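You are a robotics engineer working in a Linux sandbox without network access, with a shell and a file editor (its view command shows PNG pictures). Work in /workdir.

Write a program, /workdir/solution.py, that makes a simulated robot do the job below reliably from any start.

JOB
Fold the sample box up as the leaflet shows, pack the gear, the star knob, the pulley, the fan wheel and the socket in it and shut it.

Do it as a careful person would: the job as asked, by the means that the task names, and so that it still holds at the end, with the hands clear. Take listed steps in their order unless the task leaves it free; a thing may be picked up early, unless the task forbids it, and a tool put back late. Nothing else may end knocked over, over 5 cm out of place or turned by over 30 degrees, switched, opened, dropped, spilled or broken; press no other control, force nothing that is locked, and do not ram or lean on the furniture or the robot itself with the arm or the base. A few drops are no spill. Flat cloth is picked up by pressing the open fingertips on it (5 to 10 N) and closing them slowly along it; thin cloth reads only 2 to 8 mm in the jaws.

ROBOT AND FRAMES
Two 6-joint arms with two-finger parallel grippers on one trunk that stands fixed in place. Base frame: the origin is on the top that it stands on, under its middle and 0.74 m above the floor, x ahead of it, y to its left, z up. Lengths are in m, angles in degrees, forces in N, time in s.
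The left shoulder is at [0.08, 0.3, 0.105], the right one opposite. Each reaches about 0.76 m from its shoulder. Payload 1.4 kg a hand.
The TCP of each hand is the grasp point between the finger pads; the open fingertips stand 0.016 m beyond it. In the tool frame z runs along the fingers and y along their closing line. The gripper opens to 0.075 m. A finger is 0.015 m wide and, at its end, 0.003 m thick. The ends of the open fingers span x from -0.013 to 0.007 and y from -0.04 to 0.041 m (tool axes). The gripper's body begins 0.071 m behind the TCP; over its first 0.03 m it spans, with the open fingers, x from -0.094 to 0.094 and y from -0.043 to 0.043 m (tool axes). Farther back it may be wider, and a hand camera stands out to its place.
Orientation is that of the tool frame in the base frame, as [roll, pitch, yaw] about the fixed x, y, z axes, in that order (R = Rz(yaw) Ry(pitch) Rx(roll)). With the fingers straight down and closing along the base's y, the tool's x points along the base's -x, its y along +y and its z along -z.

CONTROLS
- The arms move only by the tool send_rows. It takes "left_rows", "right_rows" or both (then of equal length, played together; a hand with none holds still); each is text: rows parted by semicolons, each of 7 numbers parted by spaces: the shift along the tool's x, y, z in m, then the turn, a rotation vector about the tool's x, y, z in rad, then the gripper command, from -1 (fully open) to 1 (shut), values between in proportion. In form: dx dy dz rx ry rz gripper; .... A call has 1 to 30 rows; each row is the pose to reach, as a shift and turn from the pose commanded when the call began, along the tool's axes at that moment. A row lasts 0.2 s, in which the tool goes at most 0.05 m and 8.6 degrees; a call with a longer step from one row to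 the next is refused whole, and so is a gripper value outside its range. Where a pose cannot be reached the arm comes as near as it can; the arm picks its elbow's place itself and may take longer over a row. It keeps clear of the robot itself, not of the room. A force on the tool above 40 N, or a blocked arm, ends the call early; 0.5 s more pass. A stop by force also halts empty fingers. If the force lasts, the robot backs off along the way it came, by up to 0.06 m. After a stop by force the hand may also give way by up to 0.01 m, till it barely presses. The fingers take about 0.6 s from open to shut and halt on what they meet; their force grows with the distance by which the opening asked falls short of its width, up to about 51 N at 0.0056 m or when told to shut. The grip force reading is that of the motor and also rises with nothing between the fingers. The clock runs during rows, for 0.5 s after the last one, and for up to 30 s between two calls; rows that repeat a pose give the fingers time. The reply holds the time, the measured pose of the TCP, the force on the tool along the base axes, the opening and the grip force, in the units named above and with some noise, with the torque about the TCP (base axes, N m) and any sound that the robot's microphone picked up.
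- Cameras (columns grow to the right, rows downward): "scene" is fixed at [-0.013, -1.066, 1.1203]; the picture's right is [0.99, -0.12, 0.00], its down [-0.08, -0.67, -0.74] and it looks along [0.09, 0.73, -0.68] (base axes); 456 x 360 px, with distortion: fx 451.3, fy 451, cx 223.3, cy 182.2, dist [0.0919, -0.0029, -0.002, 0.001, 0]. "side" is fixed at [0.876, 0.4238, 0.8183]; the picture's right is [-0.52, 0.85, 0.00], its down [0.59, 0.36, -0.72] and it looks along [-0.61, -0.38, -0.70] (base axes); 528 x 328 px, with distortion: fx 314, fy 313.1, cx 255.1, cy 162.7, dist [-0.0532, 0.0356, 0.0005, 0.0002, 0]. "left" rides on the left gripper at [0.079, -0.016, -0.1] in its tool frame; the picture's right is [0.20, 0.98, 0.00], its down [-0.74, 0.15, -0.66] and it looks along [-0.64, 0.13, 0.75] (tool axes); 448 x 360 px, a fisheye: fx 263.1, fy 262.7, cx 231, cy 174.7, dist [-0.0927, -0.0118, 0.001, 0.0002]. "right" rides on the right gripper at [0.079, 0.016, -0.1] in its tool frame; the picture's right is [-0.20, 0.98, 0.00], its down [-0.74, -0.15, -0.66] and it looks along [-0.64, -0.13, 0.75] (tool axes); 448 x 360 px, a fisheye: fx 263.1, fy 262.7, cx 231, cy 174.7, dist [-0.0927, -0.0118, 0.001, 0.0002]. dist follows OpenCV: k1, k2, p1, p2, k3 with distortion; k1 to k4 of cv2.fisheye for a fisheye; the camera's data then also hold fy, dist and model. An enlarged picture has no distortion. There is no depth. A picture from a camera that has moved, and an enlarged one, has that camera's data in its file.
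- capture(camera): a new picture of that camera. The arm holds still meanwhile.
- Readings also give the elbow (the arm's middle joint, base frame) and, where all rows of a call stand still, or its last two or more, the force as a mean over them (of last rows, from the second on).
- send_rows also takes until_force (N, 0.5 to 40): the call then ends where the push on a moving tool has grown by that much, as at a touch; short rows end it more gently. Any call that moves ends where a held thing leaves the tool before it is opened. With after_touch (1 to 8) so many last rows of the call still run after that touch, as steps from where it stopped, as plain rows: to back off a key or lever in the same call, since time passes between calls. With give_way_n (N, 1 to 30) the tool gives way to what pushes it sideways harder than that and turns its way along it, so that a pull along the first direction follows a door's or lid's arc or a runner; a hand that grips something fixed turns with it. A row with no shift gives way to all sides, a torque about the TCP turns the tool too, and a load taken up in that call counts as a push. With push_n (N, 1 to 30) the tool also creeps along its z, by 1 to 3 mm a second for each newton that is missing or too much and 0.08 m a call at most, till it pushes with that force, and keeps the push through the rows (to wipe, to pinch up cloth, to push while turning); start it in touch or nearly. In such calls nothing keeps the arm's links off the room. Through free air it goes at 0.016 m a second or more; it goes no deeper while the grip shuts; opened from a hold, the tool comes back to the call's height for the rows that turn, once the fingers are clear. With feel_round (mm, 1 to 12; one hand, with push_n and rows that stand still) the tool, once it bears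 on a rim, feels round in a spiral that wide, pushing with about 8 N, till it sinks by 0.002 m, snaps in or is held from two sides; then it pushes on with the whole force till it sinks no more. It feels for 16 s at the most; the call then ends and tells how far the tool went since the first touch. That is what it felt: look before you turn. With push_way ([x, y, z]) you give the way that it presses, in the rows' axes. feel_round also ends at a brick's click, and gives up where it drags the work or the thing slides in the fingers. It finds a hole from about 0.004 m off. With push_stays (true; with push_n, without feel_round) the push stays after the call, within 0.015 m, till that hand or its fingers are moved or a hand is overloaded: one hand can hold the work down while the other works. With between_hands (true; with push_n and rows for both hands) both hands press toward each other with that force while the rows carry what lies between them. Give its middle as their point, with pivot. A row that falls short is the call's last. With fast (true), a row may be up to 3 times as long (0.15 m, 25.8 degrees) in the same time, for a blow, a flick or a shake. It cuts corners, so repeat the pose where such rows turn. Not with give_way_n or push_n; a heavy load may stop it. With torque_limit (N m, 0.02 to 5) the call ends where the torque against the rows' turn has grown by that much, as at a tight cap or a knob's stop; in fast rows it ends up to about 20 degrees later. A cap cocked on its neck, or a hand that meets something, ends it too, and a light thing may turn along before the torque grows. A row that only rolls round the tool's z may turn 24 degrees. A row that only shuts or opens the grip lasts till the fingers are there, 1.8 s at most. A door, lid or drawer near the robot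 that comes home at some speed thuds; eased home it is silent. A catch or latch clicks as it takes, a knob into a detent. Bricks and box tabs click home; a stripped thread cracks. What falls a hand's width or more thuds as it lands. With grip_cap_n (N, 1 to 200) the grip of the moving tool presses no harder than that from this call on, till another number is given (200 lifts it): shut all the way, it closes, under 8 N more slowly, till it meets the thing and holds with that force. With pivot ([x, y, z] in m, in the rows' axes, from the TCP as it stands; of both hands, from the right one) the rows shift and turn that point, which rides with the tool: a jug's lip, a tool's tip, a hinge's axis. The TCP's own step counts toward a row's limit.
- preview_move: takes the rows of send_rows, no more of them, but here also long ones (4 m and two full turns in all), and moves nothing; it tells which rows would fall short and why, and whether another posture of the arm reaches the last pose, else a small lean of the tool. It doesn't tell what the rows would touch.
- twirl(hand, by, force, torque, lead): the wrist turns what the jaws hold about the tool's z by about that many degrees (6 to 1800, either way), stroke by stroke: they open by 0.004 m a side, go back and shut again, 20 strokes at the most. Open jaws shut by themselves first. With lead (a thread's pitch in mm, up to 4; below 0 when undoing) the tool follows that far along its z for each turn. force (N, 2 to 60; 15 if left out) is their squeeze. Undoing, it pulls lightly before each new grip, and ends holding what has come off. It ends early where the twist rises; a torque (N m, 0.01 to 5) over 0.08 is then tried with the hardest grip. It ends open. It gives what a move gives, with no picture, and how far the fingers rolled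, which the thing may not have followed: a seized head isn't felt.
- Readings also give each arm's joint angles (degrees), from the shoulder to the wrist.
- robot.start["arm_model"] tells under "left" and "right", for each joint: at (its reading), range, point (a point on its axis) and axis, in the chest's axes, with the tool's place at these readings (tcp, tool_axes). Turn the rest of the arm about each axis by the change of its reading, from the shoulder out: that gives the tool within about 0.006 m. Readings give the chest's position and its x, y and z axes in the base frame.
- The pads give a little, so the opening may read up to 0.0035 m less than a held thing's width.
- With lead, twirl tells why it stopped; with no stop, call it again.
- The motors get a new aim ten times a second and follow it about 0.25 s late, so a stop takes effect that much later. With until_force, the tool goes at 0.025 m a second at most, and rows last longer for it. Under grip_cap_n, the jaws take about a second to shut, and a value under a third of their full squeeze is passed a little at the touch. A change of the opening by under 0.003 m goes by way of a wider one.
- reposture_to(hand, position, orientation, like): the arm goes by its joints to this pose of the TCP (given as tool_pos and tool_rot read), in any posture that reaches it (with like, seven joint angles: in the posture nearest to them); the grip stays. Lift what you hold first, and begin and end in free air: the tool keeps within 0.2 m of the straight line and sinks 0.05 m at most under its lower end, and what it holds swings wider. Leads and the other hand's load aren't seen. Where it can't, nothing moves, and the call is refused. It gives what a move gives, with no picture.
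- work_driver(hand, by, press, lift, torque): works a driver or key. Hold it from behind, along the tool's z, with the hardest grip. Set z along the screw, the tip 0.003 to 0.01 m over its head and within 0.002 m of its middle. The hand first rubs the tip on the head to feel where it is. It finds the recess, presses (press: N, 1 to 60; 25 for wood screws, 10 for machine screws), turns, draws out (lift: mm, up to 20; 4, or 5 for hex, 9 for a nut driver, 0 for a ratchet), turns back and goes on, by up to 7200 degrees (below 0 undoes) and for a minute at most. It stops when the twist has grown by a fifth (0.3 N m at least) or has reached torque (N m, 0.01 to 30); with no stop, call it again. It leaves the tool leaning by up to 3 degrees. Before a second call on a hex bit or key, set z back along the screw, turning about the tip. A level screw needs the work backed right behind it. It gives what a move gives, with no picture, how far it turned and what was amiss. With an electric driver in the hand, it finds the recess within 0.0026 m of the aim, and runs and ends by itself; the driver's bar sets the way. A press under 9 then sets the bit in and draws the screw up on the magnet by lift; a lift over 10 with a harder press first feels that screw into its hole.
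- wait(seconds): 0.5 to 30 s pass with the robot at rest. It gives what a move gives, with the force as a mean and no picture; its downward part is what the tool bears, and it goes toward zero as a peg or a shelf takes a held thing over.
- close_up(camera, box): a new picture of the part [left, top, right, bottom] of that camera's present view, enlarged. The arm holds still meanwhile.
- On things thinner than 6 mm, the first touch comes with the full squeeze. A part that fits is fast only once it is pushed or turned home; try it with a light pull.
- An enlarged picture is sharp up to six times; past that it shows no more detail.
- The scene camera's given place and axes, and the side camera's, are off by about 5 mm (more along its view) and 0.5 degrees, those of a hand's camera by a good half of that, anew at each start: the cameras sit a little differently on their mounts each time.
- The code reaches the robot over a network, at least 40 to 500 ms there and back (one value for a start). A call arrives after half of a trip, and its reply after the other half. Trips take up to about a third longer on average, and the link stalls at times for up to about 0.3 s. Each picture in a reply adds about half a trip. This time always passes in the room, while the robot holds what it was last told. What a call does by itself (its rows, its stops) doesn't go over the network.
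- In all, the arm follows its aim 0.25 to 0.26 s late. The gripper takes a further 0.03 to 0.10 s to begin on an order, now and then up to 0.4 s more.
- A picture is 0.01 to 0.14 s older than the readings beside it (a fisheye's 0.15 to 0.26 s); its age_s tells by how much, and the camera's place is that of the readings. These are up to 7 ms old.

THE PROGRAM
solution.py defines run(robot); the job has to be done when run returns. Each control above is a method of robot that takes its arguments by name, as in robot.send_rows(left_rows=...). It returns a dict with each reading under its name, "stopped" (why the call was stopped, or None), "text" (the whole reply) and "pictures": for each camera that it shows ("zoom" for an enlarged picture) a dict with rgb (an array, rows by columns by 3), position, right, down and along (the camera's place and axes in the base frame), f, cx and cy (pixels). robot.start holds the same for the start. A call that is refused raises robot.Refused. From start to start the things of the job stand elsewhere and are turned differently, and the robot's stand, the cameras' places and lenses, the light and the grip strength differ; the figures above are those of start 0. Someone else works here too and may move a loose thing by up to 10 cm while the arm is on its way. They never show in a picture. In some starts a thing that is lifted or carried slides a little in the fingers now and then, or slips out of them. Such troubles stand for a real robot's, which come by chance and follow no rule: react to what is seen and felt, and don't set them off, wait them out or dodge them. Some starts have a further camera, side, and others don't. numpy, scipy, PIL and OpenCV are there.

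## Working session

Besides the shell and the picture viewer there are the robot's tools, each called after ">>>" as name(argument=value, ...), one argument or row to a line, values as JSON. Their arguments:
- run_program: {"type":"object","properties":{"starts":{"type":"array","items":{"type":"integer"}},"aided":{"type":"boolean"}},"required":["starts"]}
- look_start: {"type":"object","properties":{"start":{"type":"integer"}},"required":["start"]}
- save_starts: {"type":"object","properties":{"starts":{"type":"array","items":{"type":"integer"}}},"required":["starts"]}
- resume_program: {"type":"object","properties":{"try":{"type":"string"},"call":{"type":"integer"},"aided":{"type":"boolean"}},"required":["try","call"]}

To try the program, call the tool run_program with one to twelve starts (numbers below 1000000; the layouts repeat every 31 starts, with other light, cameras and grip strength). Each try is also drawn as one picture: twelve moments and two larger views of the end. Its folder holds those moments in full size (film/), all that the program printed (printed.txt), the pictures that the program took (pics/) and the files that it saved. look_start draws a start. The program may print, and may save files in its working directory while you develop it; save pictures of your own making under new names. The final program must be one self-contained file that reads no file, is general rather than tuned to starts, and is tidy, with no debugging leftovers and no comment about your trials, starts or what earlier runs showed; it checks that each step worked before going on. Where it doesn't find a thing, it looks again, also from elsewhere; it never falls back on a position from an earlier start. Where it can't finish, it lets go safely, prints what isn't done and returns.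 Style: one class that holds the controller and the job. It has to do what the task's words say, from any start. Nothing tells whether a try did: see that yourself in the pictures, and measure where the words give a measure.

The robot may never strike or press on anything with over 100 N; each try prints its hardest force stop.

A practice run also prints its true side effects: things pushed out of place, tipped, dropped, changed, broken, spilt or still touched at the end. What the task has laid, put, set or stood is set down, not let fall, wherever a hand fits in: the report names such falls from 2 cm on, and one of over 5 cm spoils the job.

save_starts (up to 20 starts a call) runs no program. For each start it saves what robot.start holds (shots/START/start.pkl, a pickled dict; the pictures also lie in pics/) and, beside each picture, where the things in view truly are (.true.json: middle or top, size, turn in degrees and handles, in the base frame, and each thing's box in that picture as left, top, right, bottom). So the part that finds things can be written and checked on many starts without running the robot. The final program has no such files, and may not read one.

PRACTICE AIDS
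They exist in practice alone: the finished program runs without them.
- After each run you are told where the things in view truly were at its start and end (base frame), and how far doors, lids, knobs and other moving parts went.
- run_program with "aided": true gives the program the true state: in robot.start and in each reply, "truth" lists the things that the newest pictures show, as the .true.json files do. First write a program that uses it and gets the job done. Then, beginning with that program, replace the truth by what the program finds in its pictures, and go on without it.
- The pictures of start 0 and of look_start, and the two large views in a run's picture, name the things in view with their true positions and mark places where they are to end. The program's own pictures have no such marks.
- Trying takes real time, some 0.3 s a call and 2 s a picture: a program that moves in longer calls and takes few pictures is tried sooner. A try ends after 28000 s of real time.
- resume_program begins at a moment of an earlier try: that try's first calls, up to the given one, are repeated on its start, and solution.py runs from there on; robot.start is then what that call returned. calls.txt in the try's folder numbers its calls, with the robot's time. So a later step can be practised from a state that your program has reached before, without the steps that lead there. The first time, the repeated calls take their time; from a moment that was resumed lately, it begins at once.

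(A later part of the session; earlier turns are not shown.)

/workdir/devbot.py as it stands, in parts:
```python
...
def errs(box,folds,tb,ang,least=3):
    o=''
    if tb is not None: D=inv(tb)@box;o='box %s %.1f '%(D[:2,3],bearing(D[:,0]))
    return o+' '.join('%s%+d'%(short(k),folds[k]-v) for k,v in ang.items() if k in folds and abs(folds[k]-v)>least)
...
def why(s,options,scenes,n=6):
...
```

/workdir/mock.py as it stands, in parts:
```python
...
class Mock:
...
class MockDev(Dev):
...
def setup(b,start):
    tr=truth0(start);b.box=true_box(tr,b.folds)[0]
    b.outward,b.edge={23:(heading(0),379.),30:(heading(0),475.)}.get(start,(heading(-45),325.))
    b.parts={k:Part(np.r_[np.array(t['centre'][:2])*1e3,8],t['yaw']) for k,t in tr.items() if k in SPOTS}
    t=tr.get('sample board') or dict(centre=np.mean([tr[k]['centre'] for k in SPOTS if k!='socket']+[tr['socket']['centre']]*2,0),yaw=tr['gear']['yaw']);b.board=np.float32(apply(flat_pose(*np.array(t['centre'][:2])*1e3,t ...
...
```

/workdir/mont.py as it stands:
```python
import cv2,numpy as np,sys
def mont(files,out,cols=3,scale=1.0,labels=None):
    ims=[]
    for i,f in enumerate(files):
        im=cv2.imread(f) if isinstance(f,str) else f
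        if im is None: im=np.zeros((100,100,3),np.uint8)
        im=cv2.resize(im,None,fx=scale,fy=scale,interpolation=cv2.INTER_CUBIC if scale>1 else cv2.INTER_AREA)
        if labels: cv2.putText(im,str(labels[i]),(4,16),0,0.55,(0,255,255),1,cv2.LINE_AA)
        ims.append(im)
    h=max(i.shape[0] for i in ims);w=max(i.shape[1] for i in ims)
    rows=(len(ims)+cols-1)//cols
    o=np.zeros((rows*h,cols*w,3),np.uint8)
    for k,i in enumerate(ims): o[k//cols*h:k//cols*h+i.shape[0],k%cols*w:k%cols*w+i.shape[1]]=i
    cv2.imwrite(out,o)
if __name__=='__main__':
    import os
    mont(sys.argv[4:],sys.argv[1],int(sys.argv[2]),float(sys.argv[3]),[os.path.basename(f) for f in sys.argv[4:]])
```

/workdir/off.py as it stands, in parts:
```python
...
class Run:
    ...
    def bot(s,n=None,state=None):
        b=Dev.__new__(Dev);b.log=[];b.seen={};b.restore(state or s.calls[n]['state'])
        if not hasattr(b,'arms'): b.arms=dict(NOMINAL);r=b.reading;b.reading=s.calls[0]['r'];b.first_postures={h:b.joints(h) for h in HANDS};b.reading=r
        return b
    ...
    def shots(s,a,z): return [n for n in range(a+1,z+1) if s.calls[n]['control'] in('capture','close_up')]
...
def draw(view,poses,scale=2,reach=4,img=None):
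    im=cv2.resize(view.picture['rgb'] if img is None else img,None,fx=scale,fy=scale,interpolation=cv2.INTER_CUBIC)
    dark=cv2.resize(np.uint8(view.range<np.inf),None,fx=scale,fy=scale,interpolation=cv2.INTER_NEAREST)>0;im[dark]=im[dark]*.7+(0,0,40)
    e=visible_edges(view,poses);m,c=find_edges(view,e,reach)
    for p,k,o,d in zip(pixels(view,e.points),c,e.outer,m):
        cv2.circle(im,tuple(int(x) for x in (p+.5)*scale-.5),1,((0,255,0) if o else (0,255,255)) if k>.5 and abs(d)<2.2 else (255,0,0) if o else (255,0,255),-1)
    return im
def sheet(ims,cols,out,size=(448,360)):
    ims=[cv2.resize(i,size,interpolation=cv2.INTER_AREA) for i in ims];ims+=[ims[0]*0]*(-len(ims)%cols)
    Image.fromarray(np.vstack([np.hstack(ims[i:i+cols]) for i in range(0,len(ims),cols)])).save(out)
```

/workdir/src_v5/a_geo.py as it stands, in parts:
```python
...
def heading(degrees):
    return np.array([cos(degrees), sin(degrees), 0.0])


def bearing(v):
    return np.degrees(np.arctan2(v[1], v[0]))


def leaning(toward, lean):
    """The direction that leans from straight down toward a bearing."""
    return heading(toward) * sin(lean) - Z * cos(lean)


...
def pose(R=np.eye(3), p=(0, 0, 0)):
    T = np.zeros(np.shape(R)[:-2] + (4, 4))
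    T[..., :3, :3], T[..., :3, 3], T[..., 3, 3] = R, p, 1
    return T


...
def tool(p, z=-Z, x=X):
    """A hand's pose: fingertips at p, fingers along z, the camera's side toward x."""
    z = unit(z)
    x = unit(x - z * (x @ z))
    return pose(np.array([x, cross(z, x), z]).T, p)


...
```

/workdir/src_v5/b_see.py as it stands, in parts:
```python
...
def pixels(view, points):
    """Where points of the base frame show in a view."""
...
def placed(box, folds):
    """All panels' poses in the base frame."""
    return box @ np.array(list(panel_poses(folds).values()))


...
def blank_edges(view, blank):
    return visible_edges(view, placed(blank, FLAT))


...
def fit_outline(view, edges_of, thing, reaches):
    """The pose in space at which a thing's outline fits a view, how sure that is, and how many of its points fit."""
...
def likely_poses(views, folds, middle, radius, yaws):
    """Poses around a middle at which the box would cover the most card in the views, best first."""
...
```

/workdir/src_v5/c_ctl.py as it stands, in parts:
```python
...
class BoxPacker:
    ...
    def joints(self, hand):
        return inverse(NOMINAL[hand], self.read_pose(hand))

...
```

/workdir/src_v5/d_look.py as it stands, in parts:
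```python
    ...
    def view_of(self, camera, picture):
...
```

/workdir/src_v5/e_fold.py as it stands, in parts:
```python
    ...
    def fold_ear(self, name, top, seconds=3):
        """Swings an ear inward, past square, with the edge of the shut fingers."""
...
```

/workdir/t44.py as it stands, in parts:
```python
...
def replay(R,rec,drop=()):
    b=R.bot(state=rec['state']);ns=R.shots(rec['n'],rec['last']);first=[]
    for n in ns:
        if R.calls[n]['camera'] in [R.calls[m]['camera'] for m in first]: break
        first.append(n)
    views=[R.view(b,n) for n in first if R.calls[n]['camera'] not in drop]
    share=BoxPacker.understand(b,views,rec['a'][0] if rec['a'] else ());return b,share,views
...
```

View /tmp/a.png

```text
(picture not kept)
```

```bash
cd /workdir; cat off.py t44.py
```

```text
"offline access to a logged run"
from devbot import *
import glob
from PIL import Image
class Run:
    def __init__(s,name):
        s.dir=f'/workdir/runs/{name}';L=pickle.load(open(s.dir+'/log.pkl','rb'));s.calls={l['n']:l for l in L['calls']};s.looks=L['looks']
        fs=sorted((f for f in glob.glob(s.dir+'/pics/*.png') if '/000_' not in f),key=lambda f:int(os.path.basename(f).split('_')[0]));ns=[n for n,l in s.calls.items() if n and l['pics']];s.files=dict(zip(ns[::-1],fs[::-1]))
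    def picture(s,n,cam=None):
        l=s.calls[n];cam=cam or list(l['pics'])[0];f=s.files[n] if n else f'{s.dir}/pics/000_{cam}.png';assert cam in f
        return {**l['pics'][cam],'rgb':np.array(Image.open(f).convert('RGB'))}
    def bot(s,n=None,state=None):
        b=Dev.__new__(Dev);b.log=[];b.seen={};b.restore(state or s.calls[n]['state'])
        if not hasattr(b,'arms'): b.arms=dict(NOMINAL);r=b.reading;b.reading=s.calls[0]['r'];b.first_postures={h:b.joints(h) for h in HANDS};b.reading=r
        return b
    def view(s,b,n):
        l=s.calls[n];b.reading=l['r'];return b.view_of(l['camera'],s.picture(n))
    def shots(s,a,z): return [n for n in range(a+1,z+1) if s.calls[n]['control'] in('capture','close_up')]
    def truth(s,a,z):
        T={}
        for n in s.shots(a,z): T.update({t['name']:t for t in s.calls[n]['truth'] or []})
        return T
def draw(view,poses,scale=2,reach=4,img=None):
    im=cv2.resize(view.picture['rgb'] if img is None else img,None,fx=scale,fy=scale,interpolation=cv2.INTER_CUBIC)
    dark=cv2.resize(np.uint8(view.range<np.inf),None,fx=scale,fy=scale,interpolation=cv2.INTER_NEAREST)>0;im[dark]=im[dark]*.7+(0,0,40)
    e=visible_edges(view,poses);m,c=find_edges(view,e,reach)
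    for p,k,o,d in zip(pixels(view,e.points),c,e.outer,m):
        cv2.circle(im,tuple(int(x) for x in (p+.5)*scale-.5),1,((0,255,0) if o else (0,255,255)) if k>.5 and abs(d)<2.2 else (255,0,0) if o else (255,0,255),-1)
    return im
def sheet(ims,cols,out,size=(448,360)):
    ims=[cv2.resize(i,size,interpolation=cv2.INTER_AREA) for i in ims];ims+=[ims[0]*0]*(-len(ims)%cols)
    Image.fromarray(np.vstack([np.hstack(ims[i:i+cols]) for i in range(0,len(ims),cols)])).save(out)
"replay the looks of runs"
from off import *
import re
class Replay(Dev):
    def call(s,control,**a):
        while s.queue:
            n=s.queue.pop(0);l=s.R.calls[n]
            if l['camera']==a.get('camera'): s.reading=l['r'];return dict(pictures={a['camera'] if control=='capture' else 'zoom':s.R.picture(n)}|{'zoom':s.R.picture(n)})
        raise Stop
def replay(R,rec,drop=()):
    b=R.bot(state=rec['state']);ns=R.shots(rec['n'],rec['last']);first=[]
    for n in ns:
        if R.calls[n]['camera'] in [R.calls[m]['camera'] for m in first]: break
        first.append(n)
    views=[R.view(b,n) for n in first if R.calls[n]['camera'] not in drop]
    share=BoxPacker.understand(b,views,rec['a'][0] if rec['a'] else ());return b,share,views
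if __name__=='__main__':
  drop=os.environ.get('DROP','').split()
  for name in sys.argv[1:]:
    R=Run(name);E=[]
    for rec in R.looks:
        if 'last' not in rec: continue
        b,share,_=replay(R,rec,drop);tb=rec['box'];e=np.linalg.norm((inv(tb)@b.box)[:2,3]) if tb is not None else 0
        fe=max([abs(b.folds[k]-v) for k,v in rec['folds'].items() if k in b.folds]+[0]);E.append((e,fe,share))
        if e>4 or fe>9 or share<.55: print('  ',rec['n'],errs(b.box,b.folds,tb,rec['folds'],6),'share %.2f'%share)
    print(name,len(E),np.round(np.mean(E,0),2))
```

```bash
cd /workdir; cat > t51.py <<'E'
from t44 import *
R=Run(sys.argv[1]);ims=[]
for n in map(int,sys.argv[2:]):
    rec=[r for r in R.looks if r['n']<n<=r.get('last',0)][0];b,share,views=replay(R,rec)
    print(n,share,errs(b.box,b.folds,rec['box'],rec['folds']),b.greys)
    for v in views: ims.append(draw(v,placed(b.box,b.folds)))
    for v in views: ims.append(np.uint8(np.dstack([v.card]*3)*255))
    ims+=[ims[0]*0]*(-len(ims)%3)
sheet(ims,3,'/tmp/a.png',(520,390))
E
python3 t51.py 056_start13 88
cat > t52.py <<'E'
from off import *
R=Run(sys.argv[1]);b=R.bot(int(sys.argv[2]))
def wh(options,scenes,*a,**k):
    for o in options:
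        if o.hand=='left' and o.choice[2:]==(28,-15) and o.choice[0] in(120,150,180,210,240) : print('cost %.2f'%o.cost,end='');why(b,[o],scenes)
    raise Stop
b.with_holder=wh
try: next(b.fold_ear('right front ear',135))
except Stop: pass
print(b.box[:2,3],bearing(b.box[:,0]),b.folds)
E
grep -n "plan rfe" -B3 runs/056_start16/dev.txt | head -8 | cut -c1-150; python3 t52.py 056_start16 138
```

```text
88 0.6718050559855396 box [0.7 -1.8] 0.1 rs+20 rbe-5 rfe-5 {'scene': array([0.0, 0.0, 0.0], dtype=float32), 'right': array([-0.0, 0.0, 0.0], dtype=float32), 'left': array([0.1, -0.0, -0.1], dtype=float32), 'side': array([0.0, 0.0, -0.0], dtype=float32)}
33-130 look  | err box [-0.0 -0.7] -0.1 lbe-3 share 0.86 cpu 0.1
34-133 pinch r at [-90 -1.2 22] lag [-0.9 1.0 0.7] F [-1.7 0.2 0.3] w 2.5 moved [-3.2 0.5] -0 ls=90
35-139 look moved [-5.7 2.6] 0 ls=83 | err box [0.2 -0.9] -0.1  share 0.84 cpu 0.2
36:  plan rfe m-0.44: l (180, 0, 18, -15) | r (180, 30, 0) [-45 55]
--
39-  holder r z -1.5 lean 29 F [-1.4 -2.2 20]
40-150 over l at [69 -94 28] lag [-24 28 -5.0] F [6.1 -10.1 -0.9] w 0.0 moved [1.4 5.1] 2 T=2 bw=2 fw=-12 rfe=45 rs=103
41-155 look moved [-2.0 3.1] -0 bw=0 fw=0 rfe=23 rs=84 | err box [0.4 -0.4] -0.2 lbe-3 share 0.80 cpu 0.2
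cost 0.15      left (120, 0, 28, -15) way 0 [28 67 13.0 92 63 12.0] post 206 low 58 hand 33 [-1.7 -0.3 1.0 1.0 1.0 1.0 -1.5]
cost 0.15      left (120, 0.5, 28, -15) way 0 [28 68 13.0 92 63 16.0] post 206 low 58 hand 32 [-1.7 -0.1 0.9 1.0 1.0 1.0 -1.7]
cost 0.15      left (120, 1, 28, -15) way 0 [28 68 13.0 92 63 20] post 207 low 58 hand 31 [-1.7 0.1 0.9 1.0 1.0 1.0 -0.5]
cost 0.17      left (150, 0, 28, -15) way 0 [26 68 13.0 93 63 37] post 207 low 58 hand 28 [-1.7 1.0 1.0 1.0 1.0 0.6 1.0]
cost 0.15      left (150, 0.5, 28, -15) way 0 [26 68 13.0 93 63 41] post 207 low 58 hand 30 [-1.7 1.0 1.0 1.0 1.0 1.0 -1.7]
cost 0.15      left (150, 1, 28, -15) way 0 [26 68 13.0 93 63 45] post 207 low 58 hand 32 [-1.7 1.0 1.0 1.0 1.0 1.0 -1.7]
cost 0.22      left (180, 0, 28, -15) way 4 [38 36 81 50 83 81] post 203 low 58 hand 0 [0.4 1.0 1.0 1.0 -0.1 1.0 1.0]
cost 0.15      left (180, 0.5, 28, -15) way 0 [25 56 38 81 63 70] post 208 low 58 hand 40 [0.6 1.0 1.0 1.0 1.0 1.0 0.9]
cost 0.15      left (180, 1, 28, -15) way 6 [35 65 13.0 90 70 17.0] post 199 low 58 hand 46 [0.8 0.9 1.0 1.0 1.0 1.0 -1.7]
cost 0.28      left (210, 0, 28, -15) way 3 [32 41 78 51 68 106] post 205 low 42 hand -3 [1.0 -0.2 1.0 -0.6 0.1 0.2 1.0]
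cost 0.16      left (210, 0.5, 28, -15) way 1 [25 48 68 58 63 104] post 208 low 28 hand 1 [1.0 -0.0 0.6 1.0 0.6 0.6 1.0]
cost 0.15      left (210, 1, 28, -15) way 1 [25 47 70 58 63 109] post 207 low 27 hand 2 [0.9 0.0 1.0 1.0 1.0 1.0 0.8]
cost 0.41      left (240, 0, 28, -15) way 5 [45 24 99 42 91 146] post 190 low 58 hand 17 [-2.0 -2.0 -2.6 -2.7 -3.3 -3.5 -2.8]
cost 0.23      left (240, 0.5, 28, -15) way 1 [26 42 78 54 63 138] post 207 low 29 hand 3 [-2.6 -2.6 -0.6 -0.6 -0.2 0.9 1.0]
cost 0.15      left (240, 1, 28, -15) way 1 [27 42 79 54 63 143] post 207 low 30 hand 3 [-3.1 -3.1 1.0 1.0 1.0 1.0 1.0]
[304 -13.6] 44.96981641070767 {'floor': 0.0, 'front wall': np.float64(0.14916078240610947), 'wall top': np.float64(0.09568784363992214), 'inner wall': np.float64(0.08696302137280817), 'back wall': np.float64(-0.7543529049027848), 'lid': np.float64(-0.19762714964546746), 'lid flap': np.float64(0.001105157802653629), 'left side': np.float64(83.3741132972698), 'left front ear': np.float64(-2.077941282299771), 'left back ear': np.float64(-4.28096120159458), 'left lid wing': np.float64(-0.01919530153074719), 'right side': np.float64(85.27863042431183), 'right front ear': np.float64(-2.93420991827898), 'right back ear': np.float64(-3.8065259343702222), 'right lid wing': np.float64(-0.052544955947736775)}
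```

View /tmp/a.png

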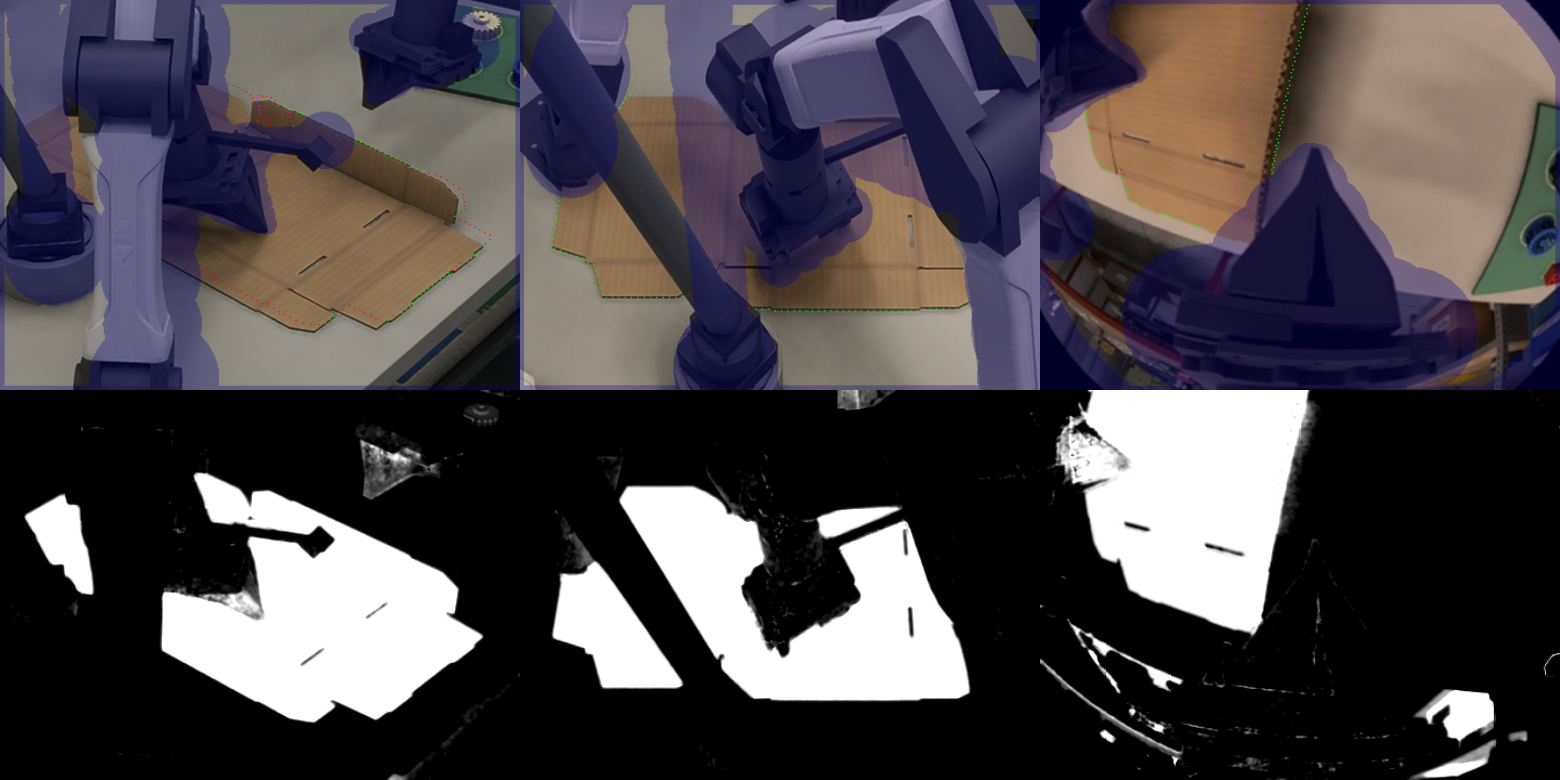

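```bash
cd /workdir; cat > t53.py <<'E'
from off import *
import re
def shots_of(R):
    z=int(re.search(r'(\d+) calibration',open(R.dir+'/dev.txt').read()).group(1));b=R.bot(z-1);shots=[]
    for n in R.shots(0,z):
        c=R.calls[n]['camera']
        if c in HANDS or shots:
            v=R.view(b,n);shots.append((c,b.joints(c) if c in HANDS else None,v))
    return b,shots,z
if __name__=='__main__':
  R=Run(sys.argv[1]);b,shots,z=shots_of(R);ims=[]
  for c,q,view in shots:
    if c in HANDS: continue
    guesses = likely_poses([view], b.folds, b.box[:3, 3], 64, bearing(b.box[:, 0]) + np.arange(-9, 10, 3))
    fits = [fit_outline(view, blank_edges, guess, (16, 12, 9, 6, 4, 3, 3)) for guess in guesses[:2] + [b.box]]
    blank, information, count = max(fits, key=lambda fit: fit[2]);print(c,[round(f[2]) for f in fits],len(blank_edges(view,blank).points),view.pose[:3,3])
    im=draw(view,placed(blank,FLAT))
    for p in pixels(view,np.array([(0,0,z) for z in range(0,800,20)])): cv2.circle(im,tuple(int(x) for x in p*2),3,(255,255,0),-1)
    ims.append(im)
  sheet(ims,2,'/tmp/a.png',(700,500))
E
python3 t53.py 056_start13; grep -h calibration runs/05[56]*/dev.txt | cut -c1-130 | awk '{print NF-6, $0}' | cut -c1-4,60-140
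```

```text
scene [25, 25, 24] 29 [53 -1448 1202]
scene [27, 14, 29] 31 [53 -1448 1202]
side [169, 169, 169] 174 [-379 -448 883]
side [152, 152, 152] 174 [-379 -448 883]
20 424 2.1 0.7 2.3 1.4 1.6 3.2 1.4 1.4 2.8 1.5] prior 5.4 2.9 
22 4.3 1.2 0.8 0.8 2.6 1.5 1.5 1.6 1.6 1.9 1.7 4.2 1.4] prior 3.9 1.6 
22 4.4 1.5 1.9 1.7 0.9 1.3 1.5 2.1 3.5 1.6 4.6 3.3 1.6] prior 5.2 1.9 
22 4.0 1.0 0.7 1.8 2.6 1.8 1.9 1.8 2.4 1.0 2.5 2.6 1.7] prior 4.1 1.3 
22 4.2 1.1 1.2 2.3 1.5 1.8 1.2 1.7 2.5 1.5 1.5 3.8 1.3] prior 4.0 1.7 
22 4.9 1.1 1.2 1.2 2.6 1.5 1.4 2.0 2.9 1.4 1.5 1.4 2.6] prior 4.1 2.2 
22 4.2 1.3 1.6 1.2 1.8 1.1 1.4 1.3 1.8 1.9 1.7 3.9 1.9] prior 4.4 1.8 
22 4.3 3.9 1.4 3.0 2.0 1.9 1.5 1.7 3.0 1.0 2.3 2.6 0.8] prior 4.1 1.5 
22 41.1 1.5 1.4 1.8 2.3 1.6 1.4 2.1 2.9 1.5 1.7 3.9 3.8] prior 3.8 1.4 
22 41.4 1.2 2.5 0.9 1.9 1.3 1.9 2.0 3.8 2.1 2.0 3.3 1.4] prior 4.8 2.7 
22 4.3 0.9 2.0 1.8 2.0 1.6 1.7 1.9 2.9 1.0 2.0 1.8 1.9] prior 4.3 2.4 
22 4.2 1.4 2.9 2.0 0.9 0.9 2.0 1.8 2.8 1.5 1.8 3.9 1.8] prior 4.5 1.8 
22 4.1 21 2.2 1.9 2.0 1.0 1.7 1.6 3.2 1.4 1.3 2.3 1.5] prior 5.7 2.9 
22 4.2 1.0 1.9 2.4 2.0 2.5 1.2 1.7 1.9 1.5 1.7 2.2 3.4] prior 5.0 2.2 
22 4.0 1.3 1.3 1.6 1.0 1.2 1.2 2.1 3.5 1.6 4.6 3.2 1.5] prior 5.4 1.8 
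22 4.3 0.8 0.9 2.4 1.5 2.0 1.5 1.7 2.5 1.5 1.5 5.4 1.2] prior 4.1 1.7 
20 46 1.4 1.9 1.8 1.5 1.0 1.3 1.6 1.7 3.3 3.1] prior 3.9 1.4 
22 4.5 1.4 1.9 2.1 1.8 1.5 1.1 2.1 2.8 1.5 1.6 1.5 3.5] prior 4.1 2.2 
22 4.3 0.9 1.5 1.6 2.3 2.0 1.5 2.1 4.3 1.5 1.5 3.2 2.2] prior 4.2 1.6 
22 4.4 1.7 2.1 1.6 2.1 1.1 1.2 2.0 3.9 1.6 4.1 3.6 0.9] prior 4.6 1.6 
22 4.8 0.9 1.3 0.6 3.9 1.3 2.1 2.2 5.5 2.2 3.8 1.8 0.6] prior 4.8 2.1 
22 4.1 1.9 3.1 2.6 2.5 3.2 1.4 1.7 2.5 1.7 2.4 1.3 1.8] prior 4.8 2.7 
22 4.3 1.9 2.4 16.1 1.4 1.2 1.6 1.0 1.6 2.2 3.4 1.9 1.4] prior 5.1 1.7 
22 4.4 1.4 1.7 1.6 2.7 1.5 1.0 1.5 2.2 1.7 1.6 4.3 1.8] prior 4.8 2.0 
```

View /tmp/a.png

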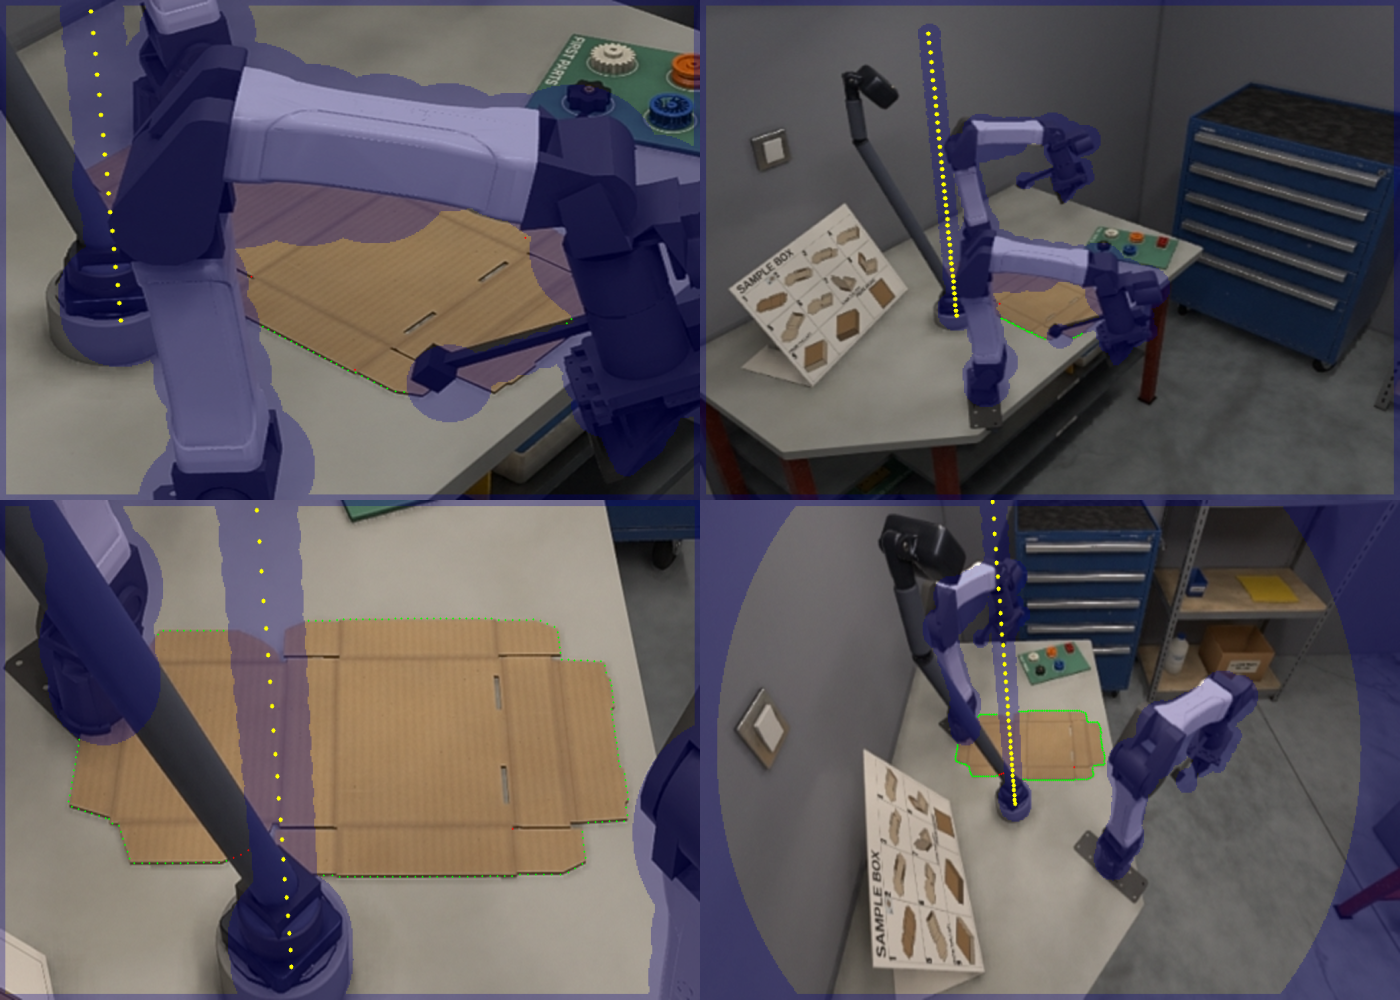

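```bash
cd /workdir; sed -n '/pack the fan wheel t/,/pack the socket t/p' runs/056_start6/dev.txt | cut -c1-160; cat > t54.py <<'E'
from mock import *
# post: triangulate the knee from start 13
from off import Run
R=Run('056_start13');b=R.bot(41)
vs=[R.view(b,n) for n in(40,42)]
def res(p): return np.r_[pixels(vs[0],p[None])[0]-np.array([(858-700)/700*vs[0].card.shape[1],140/500*vs[0].card.shape[0]]),pixels(vs[1],p[None])[0]-np.array([(912-700)/700*vs[1].card.shape[1],(645-500)/500*vs[1].card.shape[0]])]
f=least_squares(res,np.array([-200.,0,500]));print('knee',f.x,f.fun)
tab=[]
for st in range(31):
    m=Mock(st);b=MockDev(m);setup(b,st);row=[]
    for az in(15,35,50,65):
        for h in HANDS:
            a=az if h=='right' else 15
            T=tool(FOOT[h]+280*heading(a*SIGN[h])+140*Z,leaning(a*SIGN[h],20),-heading(a*SIGN[h]))@TIP_TO_TCP
            m.r[h+'_tool_pos']=list(T[:3,3]/1e3);m.r[h+'_tool_rot']=list(Ro.from_matrix(T[:3,:3]).as_euler('xyz',degrees=True))
        b.reading=m.r;v=b.view_of('scene',b.lenses['scene']);row.append(len(blank_edges(v,b.box).points))
    tab.append(row);print(st,b.mounts['scene'][:3,3],row,end=' | ')
print(np.min(tab,0),np.mean(tab,0))
E
python3 t54.py; python3 mont.py /tmp/a.png 3 1.1 shots/{23,30,7,12,20,27}/pics/000_scene.png
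```

```text
== MARK 549 pack the fan wheel t=919 cpu=39
  plan  m0.89: l (np.float64(125.53680548372463), 36) 
552 look moved [-2.6 0.2] 0  | err box [2.4 -0.5] 0.1  share 0.83 cpu 0.1
553 spot socket True s [2.4 1.8] yaw -86 in box [300 248] z [0.008, 0.026] tilt 0
555 look  | err box [2.4 -0.4] 0.1  share 0.83 cpu 0.1
pack the socket: the left arm cannot reach
556 station [311 -25] 0 does 1 merit 1.00 
  plan  m0.89: l (np.float64(131.34830220572522), 36) 
559 look  | err box [2.4 -0.4] 0.1  share 0.83 cpu 0.1
560 spot socket True s [2.8 3.5] yaw -79 in box [300 248] z [0.008, 0.026] tilt 0
563 picked l at [302 251 13.3] lag [0.7 0.5 0.8] F [-0.0 -0.4 0.3] w 39.4 
567 put l at [-0.7 2.1 10.8] lag [0.7 -0.1 -1.2] F [-2.0 3.9 -0.6] w 39.4 
570 spot socket True s [7.6 0.2] yaw 5 in box [5.6 -0.3] z [0.003, 0.021] tilt 0
573 look  | err box [2.2 -0.4] -0.1  share 0.79 cpu 0.1
== MARK 573 pack the socket t=950 cpu=40
knee [-166 31 543] [1.3 -3.8 0.2 2.6]
0 [-13.0 -1066 1120] [93, 89, 116, 117] | 1 [901 356 798] [212, 212, 212, 212] | 2 [1328 441 1386] [185, 185, 185, 185] | 3 [780 418 986] [219, 219, 219, 219] | 4 [510 -556 968] [221, 221, 221, 221] | 5 [1045 458 1123] [188, 188, 188, 188] | 6 [1044 387 733] [221, 221, 221, 221] | 7 [834 294 940] [203, 203, 203, 203] | 8 [1275 377 974] [202, 202, 202, 202] | 9 [1103 412 1087] [203, 203, 203, 203] | 10 [1184 480 1578] [184, 184, 184, 184] | 11 [1322 445 842] [196, 196, 196, 196] | 12 [1005 478 1150] [215, 215, 215, 215] | 13 [53 -1448 1202] [35, 37, 91, 100] | 14 [932 395 711] [191, 191, 191, 191] | 15 [1033 283 684] [206, 206, 206, 206] | 16 [821 439 790] [217, 217, 217, 217] | 17 [819 183 931] [205, 205, 205, 205] | 18 [1274 394 1052] [208, 208, 208, 208] | 19 [760 443 938] [190, 190, 190, 190] | 20 [1013 392 782] [206, 206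, 206, 206] | 21 [1404 587 1267] [192, 192, 192, 192] | 22 [829 548 853] [183, 183, 183, 183] | 23 [836 -358 1257] [208, 208, 208, 208] | 24 [1295 574 1340] [215, 215, 215, 215] | 25 [1036 406 1100] [178, 178, 178, 178] | 26 [1342 434 1406] [193, 193, 193, 193] | 27 [1003 263 668] [223, 223, 223, 223] | 28 [-710 -715 879] [175, 173, 171, 174] | 29 [772 177 986] [212, 212, 212, 212] | 30 [315 589 764] [210, 210, 210, 210] | [ 35  37  91 100] [193 193 196 196]
```

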